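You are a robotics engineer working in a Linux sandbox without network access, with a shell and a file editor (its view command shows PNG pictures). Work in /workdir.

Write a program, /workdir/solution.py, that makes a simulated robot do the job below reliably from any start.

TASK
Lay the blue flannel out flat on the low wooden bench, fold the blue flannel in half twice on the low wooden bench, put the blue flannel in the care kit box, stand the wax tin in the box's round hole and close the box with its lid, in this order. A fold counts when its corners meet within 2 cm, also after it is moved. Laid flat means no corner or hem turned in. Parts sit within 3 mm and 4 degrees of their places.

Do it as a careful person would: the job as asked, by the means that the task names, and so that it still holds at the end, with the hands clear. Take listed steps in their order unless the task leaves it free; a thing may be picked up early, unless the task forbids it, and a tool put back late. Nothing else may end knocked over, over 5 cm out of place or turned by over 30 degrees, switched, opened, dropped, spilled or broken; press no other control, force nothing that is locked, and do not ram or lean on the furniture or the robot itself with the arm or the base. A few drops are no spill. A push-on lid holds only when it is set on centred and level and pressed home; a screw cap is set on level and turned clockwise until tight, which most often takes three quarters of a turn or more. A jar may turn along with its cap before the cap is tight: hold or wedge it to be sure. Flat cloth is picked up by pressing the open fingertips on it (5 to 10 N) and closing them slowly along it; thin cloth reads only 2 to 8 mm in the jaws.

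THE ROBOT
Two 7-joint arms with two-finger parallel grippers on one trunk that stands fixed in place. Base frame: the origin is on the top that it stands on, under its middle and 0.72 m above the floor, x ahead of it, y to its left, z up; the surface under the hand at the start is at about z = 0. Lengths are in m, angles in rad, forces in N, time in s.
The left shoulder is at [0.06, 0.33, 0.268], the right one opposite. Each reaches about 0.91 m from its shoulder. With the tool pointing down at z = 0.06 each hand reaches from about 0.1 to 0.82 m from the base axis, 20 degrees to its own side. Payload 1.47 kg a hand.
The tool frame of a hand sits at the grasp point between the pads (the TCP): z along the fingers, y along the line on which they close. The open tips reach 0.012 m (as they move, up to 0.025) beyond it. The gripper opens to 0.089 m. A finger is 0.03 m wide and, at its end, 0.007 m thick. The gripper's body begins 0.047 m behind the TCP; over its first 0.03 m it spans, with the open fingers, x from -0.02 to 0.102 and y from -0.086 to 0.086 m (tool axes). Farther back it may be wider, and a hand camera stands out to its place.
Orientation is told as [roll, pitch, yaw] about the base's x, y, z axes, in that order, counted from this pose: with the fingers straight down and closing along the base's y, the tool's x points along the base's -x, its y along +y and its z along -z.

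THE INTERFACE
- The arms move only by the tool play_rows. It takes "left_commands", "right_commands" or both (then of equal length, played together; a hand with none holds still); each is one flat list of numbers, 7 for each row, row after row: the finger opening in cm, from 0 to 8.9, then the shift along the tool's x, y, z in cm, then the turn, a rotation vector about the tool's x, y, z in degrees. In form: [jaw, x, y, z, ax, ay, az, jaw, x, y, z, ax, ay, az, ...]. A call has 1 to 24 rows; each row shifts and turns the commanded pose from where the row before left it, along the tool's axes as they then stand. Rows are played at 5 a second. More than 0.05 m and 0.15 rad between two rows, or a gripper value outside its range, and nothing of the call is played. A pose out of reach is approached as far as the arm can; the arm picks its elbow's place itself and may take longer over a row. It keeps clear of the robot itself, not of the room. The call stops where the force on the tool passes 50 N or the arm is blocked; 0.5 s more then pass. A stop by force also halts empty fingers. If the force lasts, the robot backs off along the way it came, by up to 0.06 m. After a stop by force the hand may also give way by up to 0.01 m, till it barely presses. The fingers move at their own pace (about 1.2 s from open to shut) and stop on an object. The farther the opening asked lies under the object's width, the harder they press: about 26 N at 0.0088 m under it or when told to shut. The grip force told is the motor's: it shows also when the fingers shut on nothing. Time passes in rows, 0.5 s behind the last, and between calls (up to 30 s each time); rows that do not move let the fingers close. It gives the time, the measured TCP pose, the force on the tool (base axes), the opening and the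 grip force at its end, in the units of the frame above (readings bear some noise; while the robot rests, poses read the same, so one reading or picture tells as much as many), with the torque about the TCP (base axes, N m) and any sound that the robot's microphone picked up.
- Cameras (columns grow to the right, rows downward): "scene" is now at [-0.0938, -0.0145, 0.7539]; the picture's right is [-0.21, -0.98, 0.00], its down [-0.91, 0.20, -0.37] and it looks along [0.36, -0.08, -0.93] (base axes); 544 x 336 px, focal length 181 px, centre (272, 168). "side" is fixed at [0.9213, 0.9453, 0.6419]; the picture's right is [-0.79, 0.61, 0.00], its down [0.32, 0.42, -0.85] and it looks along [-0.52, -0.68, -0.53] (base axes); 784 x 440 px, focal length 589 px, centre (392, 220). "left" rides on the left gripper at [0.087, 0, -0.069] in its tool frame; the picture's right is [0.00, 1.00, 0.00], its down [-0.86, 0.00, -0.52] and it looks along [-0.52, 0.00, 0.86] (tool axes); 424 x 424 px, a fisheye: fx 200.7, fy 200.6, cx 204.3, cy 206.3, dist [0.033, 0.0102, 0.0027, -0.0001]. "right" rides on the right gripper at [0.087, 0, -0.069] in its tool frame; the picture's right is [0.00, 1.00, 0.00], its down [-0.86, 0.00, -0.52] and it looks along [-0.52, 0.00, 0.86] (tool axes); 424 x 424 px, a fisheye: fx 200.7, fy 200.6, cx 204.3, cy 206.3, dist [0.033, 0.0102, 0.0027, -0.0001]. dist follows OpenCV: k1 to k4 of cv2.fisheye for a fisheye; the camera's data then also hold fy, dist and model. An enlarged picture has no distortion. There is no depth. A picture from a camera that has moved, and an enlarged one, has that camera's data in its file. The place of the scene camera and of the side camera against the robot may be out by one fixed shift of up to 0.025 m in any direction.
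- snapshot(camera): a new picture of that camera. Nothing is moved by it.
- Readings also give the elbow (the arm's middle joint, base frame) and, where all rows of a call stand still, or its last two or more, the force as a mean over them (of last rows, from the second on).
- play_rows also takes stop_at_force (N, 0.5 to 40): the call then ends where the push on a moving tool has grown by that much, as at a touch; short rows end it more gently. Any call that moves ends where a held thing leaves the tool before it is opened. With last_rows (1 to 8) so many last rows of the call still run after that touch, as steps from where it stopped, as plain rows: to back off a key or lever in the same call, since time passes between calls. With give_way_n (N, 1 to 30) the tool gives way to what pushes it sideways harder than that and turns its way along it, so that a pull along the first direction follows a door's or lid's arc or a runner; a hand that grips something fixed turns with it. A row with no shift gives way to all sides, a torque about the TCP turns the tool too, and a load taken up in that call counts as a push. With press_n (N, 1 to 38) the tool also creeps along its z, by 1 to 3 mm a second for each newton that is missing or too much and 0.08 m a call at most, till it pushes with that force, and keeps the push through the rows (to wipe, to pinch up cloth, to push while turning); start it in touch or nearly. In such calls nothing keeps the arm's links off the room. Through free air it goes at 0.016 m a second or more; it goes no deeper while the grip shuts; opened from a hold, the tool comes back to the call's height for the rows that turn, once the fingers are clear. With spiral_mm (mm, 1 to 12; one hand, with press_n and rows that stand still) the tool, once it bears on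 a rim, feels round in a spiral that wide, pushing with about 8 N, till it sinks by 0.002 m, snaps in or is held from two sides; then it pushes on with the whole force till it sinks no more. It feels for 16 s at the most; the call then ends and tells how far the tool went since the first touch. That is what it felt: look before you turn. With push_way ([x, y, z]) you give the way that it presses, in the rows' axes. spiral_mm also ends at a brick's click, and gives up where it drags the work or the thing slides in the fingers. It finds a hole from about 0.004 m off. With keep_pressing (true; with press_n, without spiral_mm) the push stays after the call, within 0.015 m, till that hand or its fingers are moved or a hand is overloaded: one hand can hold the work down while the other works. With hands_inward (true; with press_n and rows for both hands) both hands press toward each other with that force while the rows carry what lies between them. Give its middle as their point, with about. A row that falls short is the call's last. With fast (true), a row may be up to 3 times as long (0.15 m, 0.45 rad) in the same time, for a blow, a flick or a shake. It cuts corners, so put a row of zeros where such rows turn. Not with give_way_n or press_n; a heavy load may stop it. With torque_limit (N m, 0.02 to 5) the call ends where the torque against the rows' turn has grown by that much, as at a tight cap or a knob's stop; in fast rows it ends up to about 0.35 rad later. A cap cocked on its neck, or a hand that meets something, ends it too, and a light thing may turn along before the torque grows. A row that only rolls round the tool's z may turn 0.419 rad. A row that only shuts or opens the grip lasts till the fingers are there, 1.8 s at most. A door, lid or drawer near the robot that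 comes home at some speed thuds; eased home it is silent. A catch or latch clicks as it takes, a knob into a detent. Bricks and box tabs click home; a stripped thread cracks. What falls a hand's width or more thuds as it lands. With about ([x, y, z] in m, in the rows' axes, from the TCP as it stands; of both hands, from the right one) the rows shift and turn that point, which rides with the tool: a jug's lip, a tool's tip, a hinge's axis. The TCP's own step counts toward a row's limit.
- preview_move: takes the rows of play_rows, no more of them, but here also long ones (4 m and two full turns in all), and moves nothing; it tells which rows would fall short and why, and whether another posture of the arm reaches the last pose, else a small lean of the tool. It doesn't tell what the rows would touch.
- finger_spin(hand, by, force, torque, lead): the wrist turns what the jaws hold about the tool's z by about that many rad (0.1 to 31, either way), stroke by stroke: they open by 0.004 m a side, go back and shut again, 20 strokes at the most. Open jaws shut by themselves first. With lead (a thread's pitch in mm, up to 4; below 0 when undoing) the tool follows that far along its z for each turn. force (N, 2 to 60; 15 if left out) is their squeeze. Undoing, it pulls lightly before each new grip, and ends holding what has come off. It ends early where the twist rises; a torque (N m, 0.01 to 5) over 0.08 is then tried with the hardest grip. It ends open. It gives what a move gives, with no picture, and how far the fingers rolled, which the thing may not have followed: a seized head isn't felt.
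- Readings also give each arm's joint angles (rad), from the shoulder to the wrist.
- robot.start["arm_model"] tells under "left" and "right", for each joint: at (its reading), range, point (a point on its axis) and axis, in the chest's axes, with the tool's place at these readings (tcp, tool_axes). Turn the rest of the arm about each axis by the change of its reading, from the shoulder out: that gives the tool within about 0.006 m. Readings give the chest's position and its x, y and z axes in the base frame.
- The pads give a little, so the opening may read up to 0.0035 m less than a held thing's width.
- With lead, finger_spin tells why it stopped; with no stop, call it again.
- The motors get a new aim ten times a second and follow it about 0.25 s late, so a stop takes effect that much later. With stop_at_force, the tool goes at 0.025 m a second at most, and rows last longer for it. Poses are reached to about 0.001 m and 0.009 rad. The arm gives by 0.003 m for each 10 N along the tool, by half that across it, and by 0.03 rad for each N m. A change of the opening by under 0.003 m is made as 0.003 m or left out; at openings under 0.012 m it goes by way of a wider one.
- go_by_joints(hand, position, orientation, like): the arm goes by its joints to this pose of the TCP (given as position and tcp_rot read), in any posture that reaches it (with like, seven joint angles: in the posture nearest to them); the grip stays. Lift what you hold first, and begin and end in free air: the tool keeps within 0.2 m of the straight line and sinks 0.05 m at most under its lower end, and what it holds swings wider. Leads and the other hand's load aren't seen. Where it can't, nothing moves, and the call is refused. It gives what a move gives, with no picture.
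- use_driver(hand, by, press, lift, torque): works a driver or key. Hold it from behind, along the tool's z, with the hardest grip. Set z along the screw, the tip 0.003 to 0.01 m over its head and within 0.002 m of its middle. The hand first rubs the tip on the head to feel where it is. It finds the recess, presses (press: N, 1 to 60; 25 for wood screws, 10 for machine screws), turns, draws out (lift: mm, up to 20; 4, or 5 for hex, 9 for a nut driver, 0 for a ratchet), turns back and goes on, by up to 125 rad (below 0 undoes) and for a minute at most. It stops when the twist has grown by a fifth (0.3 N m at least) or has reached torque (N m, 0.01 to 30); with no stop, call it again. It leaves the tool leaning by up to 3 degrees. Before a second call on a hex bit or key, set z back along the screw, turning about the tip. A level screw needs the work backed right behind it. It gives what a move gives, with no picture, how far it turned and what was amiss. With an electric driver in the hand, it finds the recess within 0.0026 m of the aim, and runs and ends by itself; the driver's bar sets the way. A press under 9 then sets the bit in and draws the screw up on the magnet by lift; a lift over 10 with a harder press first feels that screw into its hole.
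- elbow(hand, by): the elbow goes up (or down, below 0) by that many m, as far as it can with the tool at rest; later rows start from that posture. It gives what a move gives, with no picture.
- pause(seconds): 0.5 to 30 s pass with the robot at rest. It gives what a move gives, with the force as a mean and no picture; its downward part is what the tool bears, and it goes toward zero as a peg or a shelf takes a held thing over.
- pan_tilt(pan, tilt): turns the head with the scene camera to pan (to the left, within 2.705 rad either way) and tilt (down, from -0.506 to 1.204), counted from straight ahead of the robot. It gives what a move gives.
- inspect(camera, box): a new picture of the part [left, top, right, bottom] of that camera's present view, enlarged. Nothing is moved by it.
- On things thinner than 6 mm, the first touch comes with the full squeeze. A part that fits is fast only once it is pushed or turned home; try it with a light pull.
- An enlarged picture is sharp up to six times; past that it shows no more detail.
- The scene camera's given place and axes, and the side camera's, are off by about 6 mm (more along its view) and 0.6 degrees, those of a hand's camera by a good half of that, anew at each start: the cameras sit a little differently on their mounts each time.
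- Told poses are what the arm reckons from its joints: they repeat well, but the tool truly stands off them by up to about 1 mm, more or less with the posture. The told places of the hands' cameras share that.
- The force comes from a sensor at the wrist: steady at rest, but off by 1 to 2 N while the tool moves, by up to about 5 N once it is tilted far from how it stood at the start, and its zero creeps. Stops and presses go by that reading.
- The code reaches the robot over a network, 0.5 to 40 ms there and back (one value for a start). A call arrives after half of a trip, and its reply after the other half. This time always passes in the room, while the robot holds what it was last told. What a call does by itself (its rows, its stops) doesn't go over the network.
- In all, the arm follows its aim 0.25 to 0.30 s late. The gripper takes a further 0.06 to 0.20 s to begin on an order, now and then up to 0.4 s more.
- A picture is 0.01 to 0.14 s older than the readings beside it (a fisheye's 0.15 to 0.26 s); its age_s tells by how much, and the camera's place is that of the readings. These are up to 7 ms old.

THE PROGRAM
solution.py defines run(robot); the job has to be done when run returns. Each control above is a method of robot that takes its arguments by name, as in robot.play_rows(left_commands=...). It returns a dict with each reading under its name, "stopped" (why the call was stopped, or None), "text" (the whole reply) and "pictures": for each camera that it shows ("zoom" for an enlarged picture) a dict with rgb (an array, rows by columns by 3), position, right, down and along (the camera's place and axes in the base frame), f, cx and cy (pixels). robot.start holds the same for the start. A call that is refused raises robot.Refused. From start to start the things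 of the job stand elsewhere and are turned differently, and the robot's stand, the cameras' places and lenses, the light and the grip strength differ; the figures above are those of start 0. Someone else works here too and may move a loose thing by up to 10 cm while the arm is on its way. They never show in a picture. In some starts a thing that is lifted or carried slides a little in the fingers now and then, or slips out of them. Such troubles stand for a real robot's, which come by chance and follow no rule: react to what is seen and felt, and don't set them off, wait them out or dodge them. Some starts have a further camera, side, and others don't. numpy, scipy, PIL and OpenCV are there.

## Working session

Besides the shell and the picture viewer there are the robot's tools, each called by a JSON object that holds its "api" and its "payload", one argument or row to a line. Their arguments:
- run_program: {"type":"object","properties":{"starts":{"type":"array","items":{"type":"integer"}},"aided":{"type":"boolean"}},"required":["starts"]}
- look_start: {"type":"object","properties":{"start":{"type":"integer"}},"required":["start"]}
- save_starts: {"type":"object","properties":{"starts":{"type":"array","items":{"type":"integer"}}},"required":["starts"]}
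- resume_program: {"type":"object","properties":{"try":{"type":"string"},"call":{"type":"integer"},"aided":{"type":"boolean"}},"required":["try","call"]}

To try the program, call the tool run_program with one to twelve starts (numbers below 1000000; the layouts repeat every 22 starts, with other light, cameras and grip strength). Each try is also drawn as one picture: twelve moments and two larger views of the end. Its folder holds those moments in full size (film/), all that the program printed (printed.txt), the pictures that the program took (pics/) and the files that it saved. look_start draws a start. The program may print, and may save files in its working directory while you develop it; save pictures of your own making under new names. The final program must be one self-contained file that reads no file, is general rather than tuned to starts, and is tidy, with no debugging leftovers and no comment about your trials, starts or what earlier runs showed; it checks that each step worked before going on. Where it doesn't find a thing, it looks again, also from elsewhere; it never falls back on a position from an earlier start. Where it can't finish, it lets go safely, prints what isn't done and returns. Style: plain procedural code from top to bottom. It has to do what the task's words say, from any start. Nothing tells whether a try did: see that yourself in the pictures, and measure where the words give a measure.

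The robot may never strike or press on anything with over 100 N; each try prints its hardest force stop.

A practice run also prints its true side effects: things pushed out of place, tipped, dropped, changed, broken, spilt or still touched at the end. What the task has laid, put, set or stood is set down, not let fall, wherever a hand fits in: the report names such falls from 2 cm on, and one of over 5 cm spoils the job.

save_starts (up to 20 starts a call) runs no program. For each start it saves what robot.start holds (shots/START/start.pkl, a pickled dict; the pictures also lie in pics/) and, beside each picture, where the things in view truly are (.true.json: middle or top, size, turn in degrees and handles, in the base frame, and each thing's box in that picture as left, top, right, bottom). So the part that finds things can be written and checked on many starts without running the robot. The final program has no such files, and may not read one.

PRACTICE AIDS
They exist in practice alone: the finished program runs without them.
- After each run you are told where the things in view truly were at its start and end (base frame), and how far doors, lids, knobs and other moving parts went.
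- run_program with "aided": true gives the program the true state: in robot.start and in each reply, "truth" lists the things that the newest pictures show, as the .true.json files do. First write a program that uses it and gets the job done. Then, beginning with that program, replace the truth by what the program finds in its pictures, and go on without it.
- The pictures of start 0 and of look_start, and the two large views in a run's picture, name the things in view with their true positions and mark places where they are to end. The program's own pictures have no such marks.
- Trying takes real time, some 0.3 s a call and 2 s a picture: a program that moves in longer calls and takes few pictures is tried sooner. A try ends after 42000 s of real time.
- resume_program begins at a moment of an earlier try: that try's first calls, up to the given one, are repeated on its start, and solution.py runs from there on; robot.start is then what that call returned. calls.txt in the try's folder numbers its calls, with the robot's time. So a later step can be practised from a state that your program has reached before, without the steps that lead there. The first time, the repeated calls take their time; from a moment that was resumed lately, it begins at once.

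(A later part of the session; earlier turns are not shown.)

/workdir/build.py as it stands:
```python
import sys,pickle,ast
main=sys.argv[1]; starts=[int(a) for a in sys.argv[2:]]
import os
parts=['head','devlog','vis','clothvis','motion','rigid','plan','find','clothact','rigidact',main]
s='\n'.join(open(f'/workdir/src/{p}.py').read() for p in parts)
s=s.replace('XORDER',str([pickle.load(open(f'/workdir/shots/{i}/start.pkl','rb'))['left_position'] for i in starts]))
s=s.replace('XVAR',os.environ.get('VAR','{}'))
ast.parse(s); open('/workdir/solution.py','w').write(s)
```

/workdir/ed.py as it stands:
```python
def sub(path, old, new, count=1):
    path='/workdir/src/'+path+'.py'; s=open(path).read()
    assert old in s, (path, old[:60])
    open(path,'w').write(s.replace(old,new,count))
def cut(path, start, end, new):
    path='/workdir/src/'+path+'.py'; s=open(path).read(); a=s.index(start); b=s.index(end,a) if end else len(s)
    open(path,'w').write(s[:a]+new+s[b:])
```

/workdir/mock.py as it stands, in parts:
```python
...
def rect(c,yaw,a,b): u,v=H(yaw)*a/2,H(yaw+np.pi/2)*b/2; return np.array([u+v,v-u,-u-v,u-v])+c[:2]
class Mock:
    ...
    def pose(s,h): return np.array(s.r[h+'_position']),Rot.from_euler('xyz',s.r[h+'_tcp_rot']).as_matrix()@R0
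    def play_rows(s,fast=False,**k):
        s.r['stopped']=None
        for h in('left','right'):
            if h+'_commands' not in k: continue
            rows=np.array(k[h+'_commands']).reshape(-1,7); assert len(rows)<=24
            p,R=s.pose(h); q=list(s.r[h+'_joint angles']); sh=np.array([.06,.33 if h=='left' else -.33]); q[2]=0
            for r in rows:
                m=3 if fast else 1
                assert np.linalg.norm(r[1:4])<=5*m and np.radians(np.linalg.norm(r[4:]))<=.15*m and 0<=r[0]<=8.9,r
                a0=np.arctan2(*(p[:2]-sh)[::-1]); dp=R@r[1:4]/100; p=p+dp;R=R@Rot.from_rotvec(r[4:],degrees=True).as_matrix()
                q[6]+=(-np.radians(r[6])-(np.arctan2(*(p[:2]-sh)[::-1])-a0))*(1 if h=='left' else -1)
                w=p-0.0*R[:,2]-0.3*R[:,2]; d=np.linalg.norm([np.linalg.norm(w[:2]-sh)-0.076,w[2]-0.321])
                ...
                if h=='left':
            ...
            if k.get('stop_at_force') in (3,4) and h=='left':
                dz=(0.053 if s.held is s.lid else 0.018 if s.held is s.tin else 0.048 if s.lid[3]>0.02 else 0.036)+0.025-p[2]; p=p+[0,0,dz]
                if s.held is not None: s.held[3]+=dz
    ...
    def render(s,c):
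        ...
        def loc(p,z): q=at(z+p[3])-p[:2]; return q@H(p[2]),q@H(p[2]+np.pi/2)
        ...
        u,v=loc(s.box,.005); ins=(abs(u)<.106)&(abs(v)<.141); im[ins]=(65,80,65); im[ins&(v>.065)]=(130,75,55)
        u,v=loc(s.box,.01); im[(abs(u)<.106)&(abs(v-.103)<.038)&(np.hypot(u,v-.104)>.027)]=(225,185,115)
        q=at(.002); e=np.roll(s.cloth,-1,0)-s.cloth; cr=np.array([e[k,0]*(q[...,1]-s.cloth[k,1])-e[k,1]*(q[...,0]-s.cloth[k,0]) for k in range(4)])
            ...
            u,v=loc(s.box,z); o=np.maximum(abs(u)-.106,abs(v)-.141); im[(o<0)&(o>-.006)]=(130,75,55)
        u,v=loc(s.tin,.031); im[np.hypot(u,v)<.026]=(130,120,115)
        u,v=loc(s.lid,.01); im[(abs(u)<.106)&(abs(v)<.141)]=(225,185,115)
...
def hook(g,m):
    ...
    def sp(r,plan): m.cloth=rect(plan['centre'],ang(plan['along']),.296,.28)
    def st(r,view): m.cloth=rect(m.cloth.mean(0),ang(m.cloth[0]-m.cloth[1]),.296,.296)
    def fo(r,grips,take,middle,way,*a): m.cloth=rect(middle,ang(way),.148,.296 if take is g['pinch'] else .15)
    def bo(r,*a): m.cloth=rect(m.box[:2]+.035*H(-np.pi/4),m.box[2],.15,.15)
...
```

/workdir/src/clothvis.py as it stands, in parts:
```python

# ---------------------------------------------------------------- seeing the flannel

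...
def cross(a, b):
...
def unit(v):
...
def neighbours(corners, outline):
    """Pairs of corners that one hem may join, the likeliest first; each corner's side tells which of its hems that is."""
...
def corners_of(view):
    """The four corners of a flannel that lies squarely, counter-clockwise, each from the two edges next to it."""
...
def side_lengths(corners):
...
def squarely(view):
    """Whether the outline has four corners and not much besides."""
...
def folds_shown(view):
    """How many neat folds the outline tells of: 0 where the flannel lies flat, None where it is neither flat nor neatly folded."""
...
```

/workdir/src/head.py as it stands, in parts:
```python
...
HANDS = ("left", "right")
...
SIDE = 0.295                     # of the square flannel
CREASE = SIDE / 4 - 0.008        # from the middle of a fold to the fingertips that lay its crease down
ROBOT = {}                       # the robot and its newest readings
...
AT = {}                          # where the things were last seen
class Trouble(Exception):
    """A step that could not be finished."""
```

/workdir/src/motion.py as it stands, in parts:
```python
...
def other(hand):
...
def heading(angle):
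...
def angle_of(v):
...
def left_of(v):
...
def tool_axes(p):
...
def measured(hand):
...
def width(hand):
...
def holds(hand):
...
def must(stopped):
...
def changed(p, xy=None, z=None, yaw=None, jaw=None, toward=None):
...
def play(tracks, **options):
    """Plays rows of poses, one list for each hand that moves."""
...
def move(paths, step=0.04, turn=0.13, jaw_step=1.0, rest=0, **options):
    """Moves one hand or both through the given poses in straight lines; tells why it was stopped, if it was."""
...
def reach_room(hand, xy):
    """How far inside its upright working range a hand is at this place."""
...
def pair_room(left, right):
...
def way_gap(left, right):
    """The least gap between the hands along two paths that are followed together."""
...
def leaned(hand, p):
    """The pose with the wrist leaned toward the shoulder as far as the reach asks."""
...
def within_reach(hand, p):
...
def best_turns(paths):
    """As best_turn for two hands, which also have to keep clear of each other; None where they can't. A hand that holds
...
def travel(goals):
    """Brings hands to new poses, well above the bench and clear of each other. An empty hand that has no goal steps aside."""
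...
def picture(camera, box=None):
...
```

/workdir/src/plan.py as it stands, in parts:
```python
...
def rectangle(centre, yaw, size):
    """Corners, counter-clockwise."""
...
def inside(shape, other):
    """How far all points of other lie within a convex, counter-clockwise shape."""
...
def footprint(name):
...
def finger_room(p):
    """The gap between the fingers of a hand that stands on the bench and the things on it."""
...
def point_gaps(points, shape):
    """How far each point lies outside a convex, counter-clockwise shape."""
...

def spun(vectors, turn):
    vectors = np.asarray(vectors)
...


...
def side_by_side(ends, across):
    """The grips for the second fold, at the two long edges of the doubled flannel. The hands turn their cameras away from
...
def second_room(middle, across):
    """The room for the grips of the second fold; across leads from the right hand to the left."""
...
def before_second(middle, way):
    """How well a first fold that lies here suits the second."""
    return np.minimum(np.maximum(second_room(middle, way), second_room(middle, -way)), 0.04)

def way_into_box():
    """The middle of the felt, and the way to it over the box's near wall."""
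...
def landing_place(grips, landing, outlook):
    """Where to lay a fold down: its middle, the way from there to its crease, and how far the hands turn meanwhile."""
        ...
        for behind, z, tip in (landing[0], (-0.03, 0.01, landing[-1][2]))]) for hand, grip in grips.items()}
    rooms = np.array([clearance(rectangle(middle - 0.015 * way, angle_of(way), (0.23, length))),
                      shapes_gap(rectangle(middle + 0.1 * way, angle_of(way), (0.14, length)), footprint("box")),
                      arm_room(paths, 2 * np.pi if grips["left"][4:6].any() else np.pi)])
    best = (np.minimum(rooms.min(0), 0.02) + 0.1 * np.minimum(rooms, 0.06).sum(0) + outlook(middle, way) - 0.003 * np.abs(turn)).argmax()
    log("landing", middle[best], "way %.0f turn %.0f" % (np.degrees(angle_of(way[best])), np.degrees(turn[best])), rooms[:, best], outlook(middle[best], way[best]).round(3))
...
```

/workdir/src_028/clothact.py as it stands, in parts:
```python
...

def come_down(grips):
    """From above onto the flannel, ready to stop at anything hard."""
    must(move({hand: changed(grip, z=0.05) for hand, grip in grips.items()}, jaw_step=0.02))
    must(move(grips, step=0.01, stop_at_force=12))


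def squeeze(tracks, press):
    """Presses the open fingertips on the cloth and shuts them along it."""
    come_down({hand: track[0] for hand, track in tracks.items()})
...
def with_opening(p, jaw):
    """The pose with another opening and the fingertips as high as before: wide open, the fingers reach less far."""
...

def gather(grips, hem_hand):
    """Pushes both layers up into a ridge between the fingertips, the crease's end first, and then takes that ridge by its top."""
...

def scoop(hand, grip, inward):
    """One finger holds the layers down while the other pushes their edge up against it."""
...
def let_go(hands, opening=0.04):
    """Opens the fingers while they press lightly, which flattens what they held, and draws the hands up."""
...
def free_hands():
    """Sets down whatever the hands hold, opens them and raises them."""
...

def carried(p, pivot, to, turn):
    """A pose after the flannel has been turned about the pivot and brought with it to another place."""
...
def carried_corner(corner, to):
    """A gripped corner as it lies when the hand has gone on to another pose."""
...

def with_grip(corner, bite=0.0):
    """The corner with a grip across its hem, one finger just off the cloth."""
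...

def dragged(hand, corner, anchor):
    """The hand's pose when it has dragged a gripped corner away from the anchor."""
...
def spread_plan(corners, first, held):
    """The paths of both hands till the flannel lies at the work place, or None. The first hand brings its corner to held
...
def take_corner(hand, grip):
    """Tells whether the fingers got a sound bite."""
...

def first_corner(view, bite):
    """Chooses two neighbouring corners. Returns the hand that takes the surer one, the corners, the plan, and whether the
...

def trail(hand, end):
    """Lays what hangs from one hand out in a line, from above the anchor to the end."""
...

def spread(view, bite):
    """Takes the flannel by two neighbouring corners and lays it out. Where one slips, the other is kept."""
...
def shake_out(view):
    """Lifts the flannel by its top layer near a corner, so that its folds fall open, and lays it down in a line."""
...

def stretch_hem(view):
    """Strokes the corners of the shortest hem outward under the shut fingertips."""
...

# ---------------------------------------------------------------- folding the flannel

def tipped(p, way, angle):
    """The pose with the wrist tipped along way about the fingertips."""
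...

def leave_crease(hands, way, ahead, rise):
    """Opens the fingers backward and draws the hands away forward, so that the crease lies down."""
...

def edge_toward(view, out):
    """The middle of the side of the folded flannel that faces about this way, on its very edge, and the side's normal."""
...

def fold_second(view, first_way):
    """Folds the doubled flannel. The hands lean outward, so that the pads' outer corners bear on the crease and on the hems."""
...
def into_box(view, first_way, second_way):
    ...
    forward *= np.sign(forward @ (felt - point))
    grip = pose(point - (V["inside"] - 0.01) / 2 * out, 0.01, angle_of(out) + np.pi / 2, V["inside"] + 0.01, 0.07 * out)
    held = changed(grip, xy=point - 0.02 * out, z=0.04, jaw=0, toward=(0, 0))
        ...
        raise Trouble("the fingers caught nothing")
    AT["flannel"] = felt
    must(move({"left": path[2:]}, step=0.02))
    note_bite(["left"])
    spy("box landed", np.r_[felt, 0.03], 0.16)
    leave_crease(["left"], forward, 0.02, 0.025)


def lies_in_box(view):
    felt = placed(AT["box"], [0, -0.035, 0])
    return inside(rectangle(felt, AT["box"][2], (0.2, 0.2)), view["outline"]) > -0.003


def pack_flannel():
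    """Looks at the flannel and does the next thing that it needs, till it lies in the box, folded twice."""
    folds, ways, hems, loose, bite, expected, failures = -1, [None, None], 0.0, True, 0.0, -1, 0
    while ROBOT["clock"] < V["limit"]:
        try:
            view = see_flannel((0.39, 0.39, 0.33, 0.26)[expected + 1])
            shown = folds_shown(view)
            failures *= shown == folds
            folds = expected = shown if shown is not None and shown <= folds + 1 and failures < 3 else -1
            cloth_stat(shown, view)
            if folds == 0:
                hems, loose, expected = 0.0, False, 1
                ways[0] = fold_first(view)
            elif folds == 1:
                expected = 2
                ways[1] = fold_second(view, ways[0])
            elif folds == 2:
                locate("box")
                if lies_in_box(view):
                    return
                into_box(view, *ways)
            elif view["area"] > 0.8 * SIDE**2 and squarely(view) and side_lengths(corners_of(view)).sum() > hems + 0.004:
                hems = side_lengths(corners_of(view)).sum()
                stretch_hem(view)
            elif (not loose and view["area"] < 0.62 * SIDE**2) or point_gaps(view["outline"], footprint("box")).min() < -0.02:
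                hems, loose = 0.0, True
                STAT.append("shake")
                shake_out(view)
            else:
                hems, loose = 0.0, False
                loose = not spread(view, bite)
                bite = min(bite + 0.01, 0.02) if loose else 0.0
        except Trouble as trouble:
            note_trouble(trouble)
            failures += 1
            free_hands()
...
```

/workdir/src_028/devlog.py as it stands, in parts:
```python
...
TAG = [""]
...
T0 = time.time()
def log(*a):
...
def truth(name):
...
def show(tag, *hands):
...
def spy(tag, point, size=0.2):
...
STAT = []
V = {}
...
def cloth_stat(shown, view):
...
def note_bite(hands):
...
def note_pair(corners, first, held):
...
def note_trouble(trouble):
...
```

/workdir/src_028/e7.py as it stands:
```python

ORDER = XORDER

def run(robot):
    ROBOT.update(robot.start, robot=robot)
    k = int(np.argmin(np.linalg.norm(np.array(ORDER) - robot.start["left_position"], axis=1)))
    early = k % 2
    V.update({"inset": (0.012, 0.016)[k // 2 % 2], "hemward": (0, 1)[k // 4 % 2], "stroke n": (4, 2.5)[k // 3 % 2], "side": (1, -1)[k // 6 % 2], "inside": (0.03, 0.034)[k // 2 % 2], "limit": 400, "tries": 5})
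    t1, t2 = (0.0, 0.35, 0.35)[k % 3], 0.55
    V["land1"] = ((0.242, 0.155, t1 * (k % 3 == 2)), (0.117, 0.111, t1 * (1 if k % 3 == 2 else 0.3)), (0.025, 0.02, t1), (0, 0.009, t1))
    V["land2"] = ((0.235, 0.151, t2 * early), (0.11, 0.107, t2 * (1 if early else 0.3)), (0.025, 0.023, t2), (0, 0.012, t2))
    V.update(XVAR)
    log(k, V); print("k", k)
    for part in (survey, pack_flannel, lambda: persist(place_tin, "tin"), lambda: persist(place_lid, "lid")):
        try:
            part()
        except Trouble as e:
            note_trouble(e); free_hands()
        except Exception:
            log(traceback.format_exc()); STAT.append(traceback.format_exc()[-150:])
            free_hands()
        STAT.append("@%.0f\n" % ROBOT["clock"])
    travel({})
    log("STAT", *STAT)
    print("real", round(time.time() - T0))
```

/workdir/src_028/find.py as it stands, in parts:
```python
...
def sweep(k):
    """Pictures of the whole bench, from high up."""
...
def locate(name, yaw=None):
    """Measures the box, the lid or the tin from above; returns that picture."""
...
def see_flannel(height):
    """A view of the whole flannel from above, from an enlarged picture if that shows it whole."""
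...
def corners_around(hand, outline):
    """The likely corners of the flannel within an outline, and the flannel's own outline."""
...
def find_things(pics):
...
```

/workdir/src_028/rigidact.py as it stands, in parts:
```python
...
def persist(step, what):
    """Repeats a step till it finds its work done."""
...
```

```bash
cd /workdir && cat > /tmp/e2.py <<'E'
from ed import *
cut('clothact','def come_down(','def squeeze(','''def come_down(grips):
    """From above onto the flannel, ready to stop at anything hard."""
    must(move({hand: changed(grip, z=0.05) for hand, grip in grips.items()}, jaw_step=0.02))
    if move(grips, step=0.01, stop_at_force=12):
        must(move(grips, step=0.005, stop_at_force=12))


''')
cut('clothact','def gather(','def scoop(','''def levelled(grips):
    """Presses the open fingertips on the cloth; returns the grips rolled so that both fingers of each hand bear alike."""
    free = {hand: np.array(ROBOT[hand + "_torque"]) for hand in grips}
    for _ in range(2):
        play({hand: [with_opening(grip, grip[6])] * 4 for hand, grip in grips.items()}, press_n=7)
        twist = {hand: (ROBOT[hand + "_torque"] - free[hand])[:2] @ heading(grip[3]) for hand, grip in grips.items()}
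        STAT.append("tq%.2f/%.2f" % tuple(twist.values()))
        grips = {hand: tipped(grip, -left_of(heading(grip[3])), V["level"] * twist[hand]) for hand, grip in grips.items()}
    return grips


def gather(grips, hem_hand):
    """Pushes both layers up into a ridge between the fingertips, the crease's end first, and then takes that ridge by its top."""
    come_down({hand: with_opening(grip, grip[6]) for hand, grip in grips.items()})
    tracks = {}
    for hand, grip in levelled(grips).items():
        jaws = list(np.linspace(grip[6], 0.028, 7))
        jaws = jaws[:1] * 3 + jaws + jaws[-1:] if hand == hem_hand else jaws[:1] + jaws + jaws[-1:] * 3
        tracks[hand] = [with_opening(grip, jaw) for jaw in jaws]
    play(tracks, press_n=7)
    note_gather(grips)
    if V["clamp"]:
        play({hand: [changed(track[-1], jaw=jaw) for jaw in (0.02, 0.012, 0, 0, 0)] for hand, track in tracks.items()}, press_n=V["clamp"])
    else:
        for jaw in (0.028, 0.028, 0):
            move({hand: changed(grip, z=0.016, jaw=jaw) for hand, grip in grips.items()}, rest=2 * (jaw == 0))
    note_bite(tracks)
    for hand, grip in grips.items():
        if width(hand) > 0.006:
            for jaw in (0.02, 0.02, 0):
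                move({hand: changed(grip, z=0.019, jaw=jaw)}, rest=2 * (jaw == 0))
            note_bite([hand])


''')
cut('clothact','def spun(','def carried(','')
cut('clothact','def with_grip(','def dragged(','''def with_grip(corner, misses):
    """The corner with a grip across a hem: the outer finger on that hem where the other hem leaves room for the inner one.
    After a miss it is the other hem, after more the bite is wider."""
    side, wider = corner["side"] ^ misses % 2, 0.01 * min(misses // 2, 2)
    hem, inset = corner["hems"][side], V["inset"] if corner["runs"][1 - side] >= 45 else 0.012
    return dict(corner, grip=pose(corner["point"] + 0.013 * hem + (inset + wider / 2) * left_of(hem) * (1 - 2 * side), 0.007, angle_of(hem), 0.04 + wider))


''')
cut('clothact','def first_corner(','def trail(','''def first_corner(view, misses):
    """Chooses two neighbouring corners. Returns the hand that takes the surer one, the corners, the plan, and whether the
    second has to be looked for again once the first has been pulled."""
    found, outline = corners_around("left", view["outline"])
    lid_gaps = point_gaps(outline, footprint("lid"))
    under_lid = lid_gaps.min() < 0.012
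    for doubt, a, b in neighbours(found, outline)[:8]:
        for corners in sorted(({"left": a, "right": b}, {"left": b, "right": a}), key=lambda c: -pair_room(c["left"]["point"], c["right"]["point"])):
            corners = {hand: with_grip(corner, misses) for hand, corner in corners.items()}
            room = {hand: min(finger_room(corner["grip"]) - 0.002, reach_room(hand, corner["point"]) + 0.05) for hand, corner in corners.items()}
            first = min(HANDS, key=lambda hand: corners[hand]["doubt"] + 100 * (room[hand] < 0) + 2 * (hand == "right")
                        + 8 * (under_lid and np.linalg.norm(corners[hand]["point"] - outline[lid_gaps.argmin()]) < 0.12))
            if room[first] < 0 or corners[first]["doubt"] > 4.5:
                continue
            grip, away = corners[first]["grip"], corners[first]["grip"][:2] - corners[other(first)]["grip"][:2]
            if not under_lid and room[other(first)] > 0 and doubt < 6.5 and pair_room(corners["left"]["point"], corners["right"]["point"]) > -0.06:
                for pull in np.maximum(np.array([0.14, 0.18, 0.21, 0.24]) - np.linalg.norm(away), 0):
                    held = changed(grip, xy=grip[:2] + unit(away) * pull, z=0.012, jaw=0)
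                    plan = finger_room(held) > 0 and spread_plan(corners, first, held)
                    if plan:
                        note_pair(corners, first, held)
                        return first, corners, plan, pull > 0.045
            tail = lid_gaps.argmin() if under_lid else np.linalg.norm(outline - grip[:2], axis=1).argmax()
            held = dragged(first, corners[first], outline[tail])
            moved = carried_corner(corners[first], held)
            hem = unit(moved["hems"].sum(0) + moved["hems"][moved["side"]])
            corners[other(first)] = with_grip({"point": moved["point"] + 0.28 * hem, "hems": np.array([-hem, -hem]), "runs": (0, 0), "side": 1 - moved["side"]}, 0)
            plan = spread_plan(corners, first, held)
            log("pair", doubt, first, corners, held, bool(plan))
            if plan:
                note_pair(corners, first, held)
                return first, corners, plan, True
    raise Trouble("no corner can be taken")


def second_corner(first, corner, near, misses):
    """Looks with the free hand for the neighbour of the corner that the first hand holds."""
    hand, choices = other(first), []
    for found, side in product(corners_around(hand, rectangle(near, 0, (0.21, 0.21)))[0], (0, 1)):
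        chord = corner["point"] - found["point"]
        misfit = max(np.linalg.norm(chord) - 0.305, 0) * 200 + max(0.23 - np.linalg.norm(chord), 0) * 20 + 2.5 * (1 - found["hems"][side] @ unit(chord))
        choices.append((found["doubt"] + misfit + 10 * min(np.linalg.norm(found["point"] - near), 0.1) + (side == corner["side"]), dict(found, side=side)))
    for doubt, found in sorted(choices, key=lambda choice: choice[0]):
        if doubt < 8 and np.linalg.norm(corner["point"] - found["point"]) > 0.12:
            corners = {first: dict(corner, side=1 - found["side"]), hand: with_grip(found, misses)}
            plan = finger_room(corners[hand]["grip"]) > 0.002 and reach_room(hand, found["point"]) > -0.05 and spread_plan(corners, first, corner["grip"])
            log("second", doubt, corners[hand], bool(plan))
            if plan:
                note_pair(corners, first, corner["grip"])
                return corners, plan
    raise Trouble("no second corner can be taken")


''')
cut('clothact','def spread(','        try:\n            lay_out','''def spread(view, misses):
    """Takes the flannel by two neighbouring corners and lays it out. Where one slips, the other is kept."""
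    first, corners, plan, look_again = first_corner(view, misses)
    path = plan["paths"][first]
    corner, near, misses = dict(corners[first], grip=path[0]), corners[other(first)]["point"], 0
    if not take_corner(first, path[0]):
        return False
    must(move({first: [changed(p, z=0.012 + 0.018 * look_again, jaw=0) for p in path[:2]] + [path[1]]}, step=0.025))
    for _ in range(4):
        if look_again:
            corners, plan = second_corner(first, carried_corner(corner, measured(first)), near, misses)
        hand, look_again, corner = other(first), True, dict(corner, side=corners[first]["side"])
        corners = {first: corner, hand: dict(corners[hand], grip=plan["paths"][hand][2])}
        near = corners[hand]["point"]
        if not take_corner(hand, corners[hand]["grip"]):
            misses += 1
            continue
''')
cut('clothact','def stretch_hem(','# ------------------------------------------------------------'+'---- folding','''def stretch_hem(view, done):
    """Strokes the two corners of a hem outward under the shut fingertips: of the shortest hem, or after a first stroke of
    the opposite one. done holds the ways that the stroked hems faced."""
    corners = corners_of(view)
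    lengths, outward = side_lengths(corners), [-left_of(unit(corners[(k + 1) % 4] - corners[k])) for k in range(4)]
    for k in np.argsort(outward @ done[0] if len(done) == 1 else lengths):
        ends = max(corners[[[k, (k + 1) % 4], [(k + 1) % 4, k]]], key=lambda ends: pair_room(*ends))
        paths = {}
        for hand, (end, far) in zip(HANDS, (ends, ends[::-1])):
            along = unit(end - far)
            start, stroke = end - 0.028 * along - V["inside hem"] * outward[k], (0.042 + 0.6 * (SIDE - lengths[k])) * along + V["hem pull"] * outward[k]
            stops = [leaned(hand, pose(start + share * stroke, 0.007, angle_of(outward[k]), 0)) for share in np.linspace(0, 1, 21)]
            free = np.cumprod([finger_room(p) > 0.002 and reach_room(hand, p[:2]) > -0.06 for p in stops]).sum()
            paths[hand] = [stops[0], stops[free - 1]] if free else None
        paths = all(paths.values()) and best_turns(paths)
        if paths:
            STAT.append("hem%.0f" % (1000 * lengths[k]))
            done.append(outward[k])
            travel({hand: leaned(hand, changed(path[0], z=0.08)) for hand, path in paths.items()})
            come_down({hand: path[0] for hand, path in paths.items()})
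            play({hand: [path[0]] * 3 + list(np.linspace(path[0], path[1], 8)) for hand, path in paths.items()}, press_n=V["stroke n"])
            must(move({hand: [changed(measured(hand), z=0.04), leaned(hand, changed(measured(hand), z=0.1, jaw=0.04))] for hand in HANDS}))
            return
    raise Trouble("no hem can be stroked")


''')
cut('clothact','def leave_crease(','def edge_toward(','''def leave_crease(hands, way, ahead, rise, opening):
    """Opens the fingers backward and draws the hands away forward, so that the crease lies down."""
    paths = {}
    for hand in hands:
        p = changed(measured(hand), jaw=0.016)
        closing = tool_axes(p)[:, 1]
        p[:3] -= 0.004 * closing * np.sign(closing[:2] @ way)
        away = changed(p, xy=p[:2] + ahead * way, z=p[2] + rise, jaw=opening)
        paths[hand] = [p, away, leaned(hand, changed(away, z=0.1, toward=(0, 0)))]
    must(move({hand: path[0] for hand, path in paths.items()}, rest=2))
    must(move({hand: path[1:] for hand, path in paths.items()}, step=[0.008, 0.03]))


def fold(grips, take, landing, outlook, creases):
    """Takes the flannel on the line of the fold, lifts it till both halves hang, and lays them down together. landing: the
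    poses on the way down, each as how far behind the crease's place, how high and how far tipped. creases: the ways that
    the creases face which the flannel has already."""
    middle, way, turn = landing_place(grips, landing, outlook)
    pivot, crease, paths = (grips["left"][:2] + grips["right"][:2]) / 2, middle + CREASE * way, {}
    share = next((share for share in (1, 0.8, 0.6, 0.4, 0.2) if all(
        within_reach(hand, tipped(carried(grip, pivot, crease + 0.035 * way, turn), way, share * landing[-1][2])) for hand, grip in grips.items())), 0)
    STAT.append("way%.0f turn%.0f tip%.2f" % (np.degrees(angle_of(way)), np.degrees(turn), share * landing[-1][2]))
    for hand, grip in grips.items():
        down = [tipped(changed(carried(grip, pivot, crease - behind * way, turn), z=z, jaw=0), way, share * tip) for behind, z, tip in landing]
        top = changed(grip, z=down[0][2], jaw=0)
        path = np.array([top, carried(top, pivot, (pivot + crease - landing[0][0] * way) / 2, turn / 2)] + down)
        path[:, :2] += V["spread"] * (take is pinch) * np.array([spun(unit(grip[:2] - pivot), by) for by in [0, turn / 2] + [turn] * len(down)])
        paths[hand] = np.vstack([grip, path])
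    paths = best_turns(paths)
    if paths is None:
        raise Trouble("the hands have no room to fold")
    log("fold paths", paths, way_gap(paths["left"], paths["right"]))
    travel({hand: changed(path[0], z=0.1) for hand, path in paths.items()})
    take({hand: path[0] for hand, path in paths.items()})
    spy("fold pinched", np.r_[pivot, 0.02], 0.17)
    if min(map(width, HANDS)) < 0.0015:
        let_go(HANDS, grips["left"][6])
        raise Trouble("the fingers caught too little")
    AT["flannel"], AT["creases"] = middle, [spun(known, turn) for known in creases] + [way]
    must(move({hand: path[1:4] for hand, path in paths.items()}, step=0.025, rest=2))
    note_bite(paths)
    spy("fold top", np.mean([path[3][:3] for path in paths.values()], 0) - [0, 0, 0.08], 0.2)
    must(move({hand: path[4:] for hand, path in paths.items()}, step=0.02))
    spy("fold landed", np.r_[middle, 0.01], 0.18)
    leave_crease(HANDS, way, 0.035, 0.006, 0.036)


def fold_first(view):
    corners = corners_of(view)
    mids = (corners + np.roll(corners, -1, 0)) / 2
    k = max(range(4), key=lambda k: pair_room(mids[k], mids[k - 2]))
    along = unit(mids[k] - mids[k - 2])
    grips = {hand: pose(mid - sign * 0.012 * along, 0.007, angle_of(along), 0.045) for hand, mid, sign in zip(HANDS, (mids[k], mids[k - 2]), (1, -1))}
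    fold(grips, pinch, V["land1"], before_second, [])


''')
cut('clothact','def fold_second(','    grip = pose(point - (V["inside"]','''def fold_second(view):
    crease, hem = (edge_toward(view, sign * AT["creases"][0])[0] for sign in (1, -1))
    middle, across = (crease + hem) / 2, unit(hem - crease)
    hem_hand = "left" if second_room(middle, across) > second_room(middle, -across) else "right"
    ends = {hem_hand: hem, other(hem_hand): crease}
    fold(side_by_side(ends, unit(ends["left"] - ends["right"])), lambda grips: gather(grips, hem_hand), V["land2"], before_box, AT["creases"][:1])


def into_box(view):
    """Takes the folded flannel by its last crease and draws it low over the box's near wall onto the felt."""
    crease, out = edge_toward(view, AT["creases"][1])
    aside = -np.sign(left_of(out) @ AT["creases"][0]) * 0.015
    point, (felt, forward) = crease + aside * left_of(out), way_into_box()
''')
sub('clothact','''    AT["flannel"] = felt
''','''    AT["flannel"], AT["creases"] = felt, [spun(way, yaw - grip[3]) for way in AT["creases"]]
''')
sub('clothact','forward, 0.02, 0.025)','forward, 0.02, 0.025, 0.026)')
cut('clothact','def lies_in_box(',None,'''def lies_in_box(view):
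    return inside(rectangle(way_into_box()[0], AT["box"][2], (0.2, 0.2)), view["outline"]) > -0.003


def pack_flannel():
    """Looks at the flannel and does the next thing that it needs, till it lies in the box, folded twice."""
    folds, expected, failures, spreads, misses, stroked = -1, -1, 0, 0, 0, []
    while ROBOT["clock"] < V["limit"]:
        try:
            view = see_flannel((0.39, 0.39, 0.33, 0.26)[expected + 1])
            shown = folds_shown(view)
            cloth_stat(shown, view)
            if shown is None or shown > expected or (shown == 0 and len(stroked) < 2) or (shown == folds and failures > 2):
                shown = -1
            failures *= shown == folds
            folds, expected = shown, shown + 1
            if folds == 0:
                spreads = 0
                fold_first(view)
            elif folds == 1:
                stroked = []
                fold_second(view)
            elif folds == 2:
                expected = 2
                locate("box")
                if lies_in_box(view):
                    return
                into_box(view)
            elif view["area"] > 0.8 * SIDE**2 and squarely(view) and len(stroked) < 5 and failures < 2:
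                stretch_hem(view, stroked)
            elif spreads > 2 or point_gaps(view["outline"], footprint("box")).min() < -0.02:
                spreads, stroked = 0, []
                STAT.append("shake")
                shake_out(view)
            else:
                spreads, stroked = spreads + (view["area"] < 0.62 * SIDE**2), []
                misses = 0 if spread(view, misses) else misses + 1
                failures = 0
        except Trouble as trouble:
            note_trouble(trouble)
            failures += 1
            free_hands()
            find_things(sweep(0))
    raise Trouble("the flannel would not lie as it should")
''')
open('/workdir/src/devlog.py','a').write('''
def note_gather(grips):
    TAG[0] = "gathered"
    for hand in HANDS:
        show("gathered", hand); log("torque", ROBOT[hand + "_torque"])
        picture(hand)
    t = truth("blue flannel")
    if t:
        a, b = grips["left"][:2], grips["right"][:2]
        oc = np.array(t["own_corners"])
        STAT.append("sym" + ",".join("%.0f" % (1000 * v) for v in cross(unit(a - b), oc[:, :2] - a)))
''')
open('/workdir/src/e7.py','w').write('''
ORDER = XORDER

def run(robot):
    ROBOT.update(robot.start, robot=robot)
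    k = int(np.argmin(np.linalg.norm(np.array(ORDER) - robot.start["left_position"], axis=1)))
    V.update({"inset": 0.023, "inside hem": (0.012, 0.016)[k // 4 % 2], "hem pull": 0.012, "stroke n": (4, 2.5)[k // 3 % 2], "inside": 0.032, "limit": 250, "tries": 4,
              "level": 0.04, "clamp": (0, 3)[k % 2], "spread": (0, 0.002)[k // 2 % 2]})
    t1, t2 = 0.35, 0.55
    V["land1"] = ((0.21, 0.155, 0), (0.117, 0.111, t1 * 0.3), (0.025, 0.02, t1), (0, 0.009, t1))
    V["land2"] = ((0.2, 0.151, 0), (0.11, 0.107, t2 * 0.3), (0.025, 0.023, t2), (0, 0.012, t2))
    V.update(XVAR)
    log(k, V); print("k", k)
    for part in (survey, pack_flannel, lambda: persist(place_tin, "tin"), lambda: persist(place_lid, "lid")):
        try:
            part()
        except Trouble as e:
            note_trouble(e); free_hands()
            if part is pack_flannel and not V.get("go on"): break
        except Exception:
            log(traceback.format_exc()); STAT.append(traceback.format_exc()[-150:])
            free_hands(); break
        STAT.append("@%.0f\\n" % ROBOT["clock"])
    travel({})
    log("STAT", *STAT)
    print("real", round(time.time() - T0))
''')
s=open('/workdir/mock.py').read()
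s=s.replace("u,v=loc(s.box,.01); im[(abs(u)<.106)&(abs(v-.103)<.038)&(np.hypot(u,v-.104)>.027)]","u,v=loc(s.box,.015); im[(abs(u)<.106)&(abs(v-.103)<.038)&(np.hypot(u,v-.1)>.027)]")
s=s.replace("u,v=loc(s.tin,.031); im[np.hypot(u,v)<.026]=(130,120,115)","u,v=loc(s.tin,.032); im[np.hypot(u,v)<.026]=(150,140,135); im[np.hypot(u,v)<.0205]=(110,100,97)")
s=s.replace("def st(r,view):","def st(r,*a):").replace("def fo(r,grips,take,middle,way,*a): m.cloth=rect(middle,ang(way),","def fo(r,grips,take,*a): m.cloth=rect(AT['flannel'],ang(AT['creases'][-1]),")
s=s.replace("else 0.036)","else 0.037)")
open('/workdir/mock.py','w').write(s)
E
python3 -c "exec(open('/tmp/e2.py').read())" && python3 build.py e7 0 1 2 3 4 5 6 7 8 9 10 11 && (time python3 mock.py 0 2>&1 | tail -30) & sleep 1; cd /workdir; python3 mock.py 1 2>&1 | tail -30; wait
```

```text
k 0
real 21
0 @17
 
 19s sNone a0.29 [130 130 192 192] o0.99 z10: pair(l2* r3)drag44 l2.5 r2.5 span285 
 61s sNone a0.96 [280 280 296 296] o0.99 z10: hem280 
 74s s0 a1.01 [296 296 296 296] o0.99 z10: hem297 
 88s s0 a1.01 [296 296 296 296] o0.99 z10: way-67 turn-22 tip0.35 l2.5/r2.5 l2.5/r2.5 
 109s s1 a0.51 [148 148 296 296] o0.99 z10: way7 turn-15 tip0.55 tq0.00/0.00 tq0.00/0.00 sym-148,-148,148,148 l2.5/r2.5 l2.5/r2.5 
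 136s s2 a0.26 [148 148 150 150] o0.99 z10: l2.5 l2.5 l2.5 
 157s s2 a0.24 [150 150 150 150] o0.99 z10: @159
 l51.0 held x-0.0 z-13.0 s1.16/1.48 touch-0.0 top18.0 tin off1.1 @190
 lid z10.5 t0.1 l20.0 held x-0.1 z0.2 a0.0 s1.00 touch0.0 lid z48.3 t0.1 top48.0 @226

k 1
real 22
1 @17
 
 19s sNone a0.29 [130 130 194 194] o0.99 z10: pair(l2* r3)drag42 l2.5 r2.5 span285 
 61s sNone a0.96 [280 280 296 296] o0.99 z10: hem280 
 74s s0 a1.01 [296 296 296 296] o0.99 z10: hem297 
 88s s0 a1.02 [296 296 296 296] o0.99 z10: way-53 turn-7 tip0.35 l2.5/r2.5 l2.5/r2.5 
 109s s1 a0.51 [148 148 296 296] o0.99 z10: way-8 turn-45 tip0.55 tq0.00/0.00 tq0.00/0.00 sym-148,-148,148,148 l2.5/r2.5 l2.5/r2.5 
 136s s2 a0.26 [148 148 150 150] o0.99 z10: l2.5 l2.5 l2.5 
 156s s2 a0.24 [150 150 150 150] o0.99 z10: @158
 l51.0 held x-0.4 z-13.0 s1.12/1.49 touch-0.0 top18.0 tin off1.4 @191
 lid z10.4 t0.1 l20.0 held x-0.1 z0.1 a0.0 s1.00 touch0.0 lid z48.3 t0.1 top48.0 @229

real	0m21.975s
user	0m21.275s
sys	0m0.570s
```

```bash
cd /workdir && (python3 mock.py 2 3 4 5 6 > /tmp/m1.txt 2>&1 & python3 mock.py 7 8 9 10 11 > /tmp/m2.txt 2>&1; wait); cat /tmp/m1.txt /tmp/m2.txt | grep -i "!!\|error\|pair" | cut -c1-170; for i in 0 1 2 3 4 5 6 7 8 9 10 11; do grep -h landing /tmp/mock$i/log.txt | cut -c24- | tr '\n' ' '; echo; done
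```

```text
 19s sNone a0.27 [130 130 180 180] o0.99 z10: pair(l1* r0)drag56 l2.5 pair(l0* r1)drag0 r2.5 span285 
 19s sNone a0.29 [130 130 195 195] o0.99 z10: pair(l2* rx)drag192 l2.5 pair(l0* r1)drag0 r2.5 span285 
 19s sNone a0.31 [130 130 206 206] o0.99 z10: pair(l2* r3)drag30 l2.5 r2.5 span285 
 19s sNone a0.30 [130 130 196 196] o0.99 z10: pair(l1* r0)drag40 l2.5 r2.5 span285 
 19s sNone a0.30 [130 130 233 233] o0.99 z10: pair(l2* rx)drag188 l2.5 pair(l0* r1)drag0 r2.5 span285 
 19s sNone a0.29 [130 130 191 191] o0.99 z10: pair(l1* r0)drag45 l2.5 r2.5 span285 
 19s sNone a0.32 [130 130 214 214] o0.99 z10: pair(l1* r0)drag21 l2.5 r2.5 span285 
 19s sNone a0.31 [130 130 207 207] o0.99 z10: pair(l2* rx)drag196 l2.5 pair(l0* r1)drag0 r2.5 span285 
 19s sNone a0.33 [130 130 216 216] o0.99 z10: pair(l2* r3)drag19 l2.5 r2.5 span285 
 19s sNone a0.30 [130 130 201 201] o0.99 z10: pair(l1* r0)drag35 l2.5 r2.5 span285 
[0.37 0.07] way -67 turn -22 [0.0327 0.0698 0.051 ] 0.04 [0.41 0.  ] way 7 turn -15 [0.0416 0.0408 0.0426] 0.024 
[0.42 0.12] way -53 turn -7 [0.0183 0.0315 0.0539] 0.039 [0.44 0.08] way -8 turn -45 [0.033  0.0315 0.0333] 0.021 
[0.41 0.11] way -60 turn -15 [0.0213 0.0535 0.0518] 0.04 [0.43 0.05] way -8 turn -38 [0.0373 0.0599 0.0364] 0.021 
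[0.42 0.14] way -52 turn -7 [0.0062 0.0174 0.0616] 0.04 [0.44 0.08] way -8 turn -45 [0.0246 0.0316 0.0334] 0.021 
[0.4  0.11] way -60 turn -15 [0.0273 0.0605 0.0524] 0.04 [0.43 0.05] way -8 turn -38 [0.0444 0.0597 0.0363] 0.021 
[0.41 0.05] way -158 turn 68 [0.0055 0.1649 0.0067] 0.04 [ 0.42 -0.01] way 105 turn -8 [-0.0053  0.0714  0.0001] 0.014 
[0.42 0.12] way -60 turn -15 [0.0204 0.0386 0.046 ] 0.04 [0.43 0.05] way -8 turn -38 [0.038  0.0587 0.0362] 0.021 
[0.39 0.09] way -60 turn -15 [0.042  0.0818 0.0618] 0.04 [0.43 0.03] way -0 turn -30 [0.061  0.0633 0.0395] 0.023 
[0.41 0.11] way -60 turn -15 [0.0209 0.053  0.0523] 0.04 [0.43 0.05] way -8 turn -38 [0.0357 0.0598 0.0364] 0.021 
[0.42 0.12] way -52 turn -7 [0.0187 0.0316 0.0541] 0.039 [0.43 0.05] way -7 turn -45 [0.0426 0.0594 0.036 ] 0.021 
[0.37 0.07] way -67 turn -22 [0.0235 0.0695 0.0511] 0.04 [0.41 0.01] way -8 turn -30 [0.0392 0.052  0.0404] 0.021 
[0.39 0.12] way -67 turn -22 [0.0168 0.0706 0.0196] 0.04 [0.44 0.08] way -8 turn -30 [0.0443 0.0315 0.0332] 0.021 
```

```bash
cd /workdir && python3 - <<'E'
from ed import *
sub('plan','second_room(middle, -way)), 0.04)','second_room(middle, -way)), 0.025)')
sub('plan','rectangle(middle - 0.015 * way, angle_of(way), (0.23, length))','rectangle(middle - 0.01 * way, angle_of(way), (0.2, length))')
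sub('plan','best = (np.minimum(rooms.min(0), 0.02) +','best = (2 * np.minimum(rooms.min(0), 0.02) +')
E
python3 build.py e7 0 1 2 3 4 5 6 7 8 9 10 11; (python3 mock.py 5 > /tmp/m1.txt 2>&1 & python3 mock.py 3 > /tmp/m2.txt 2>&1; wait); cat /tmp/m1.txt /tmp/m2.txt | grep -i "!!\|error" | cut -c1-170; for i in 3 5; do grep -h landing /tmp/mock$i/log.txt | cut -c24- | tr '\n' ' '; echo; done
```

```text
[0.37 0.13] way -67 turn -22 [0.0159 0.0776 0.0138] 0.021 [0.43 0.09] way -8 turn -30 [0.0332 0.0315 0.0204] 0.021 
[0.38 0.1 ] way -53 turn -7 [0.0122 0.0233 0.0662] 0.021 [0.41 0.03] way -0 turn -38 [0.0222 0.0266 0.0205] 0.023 
```

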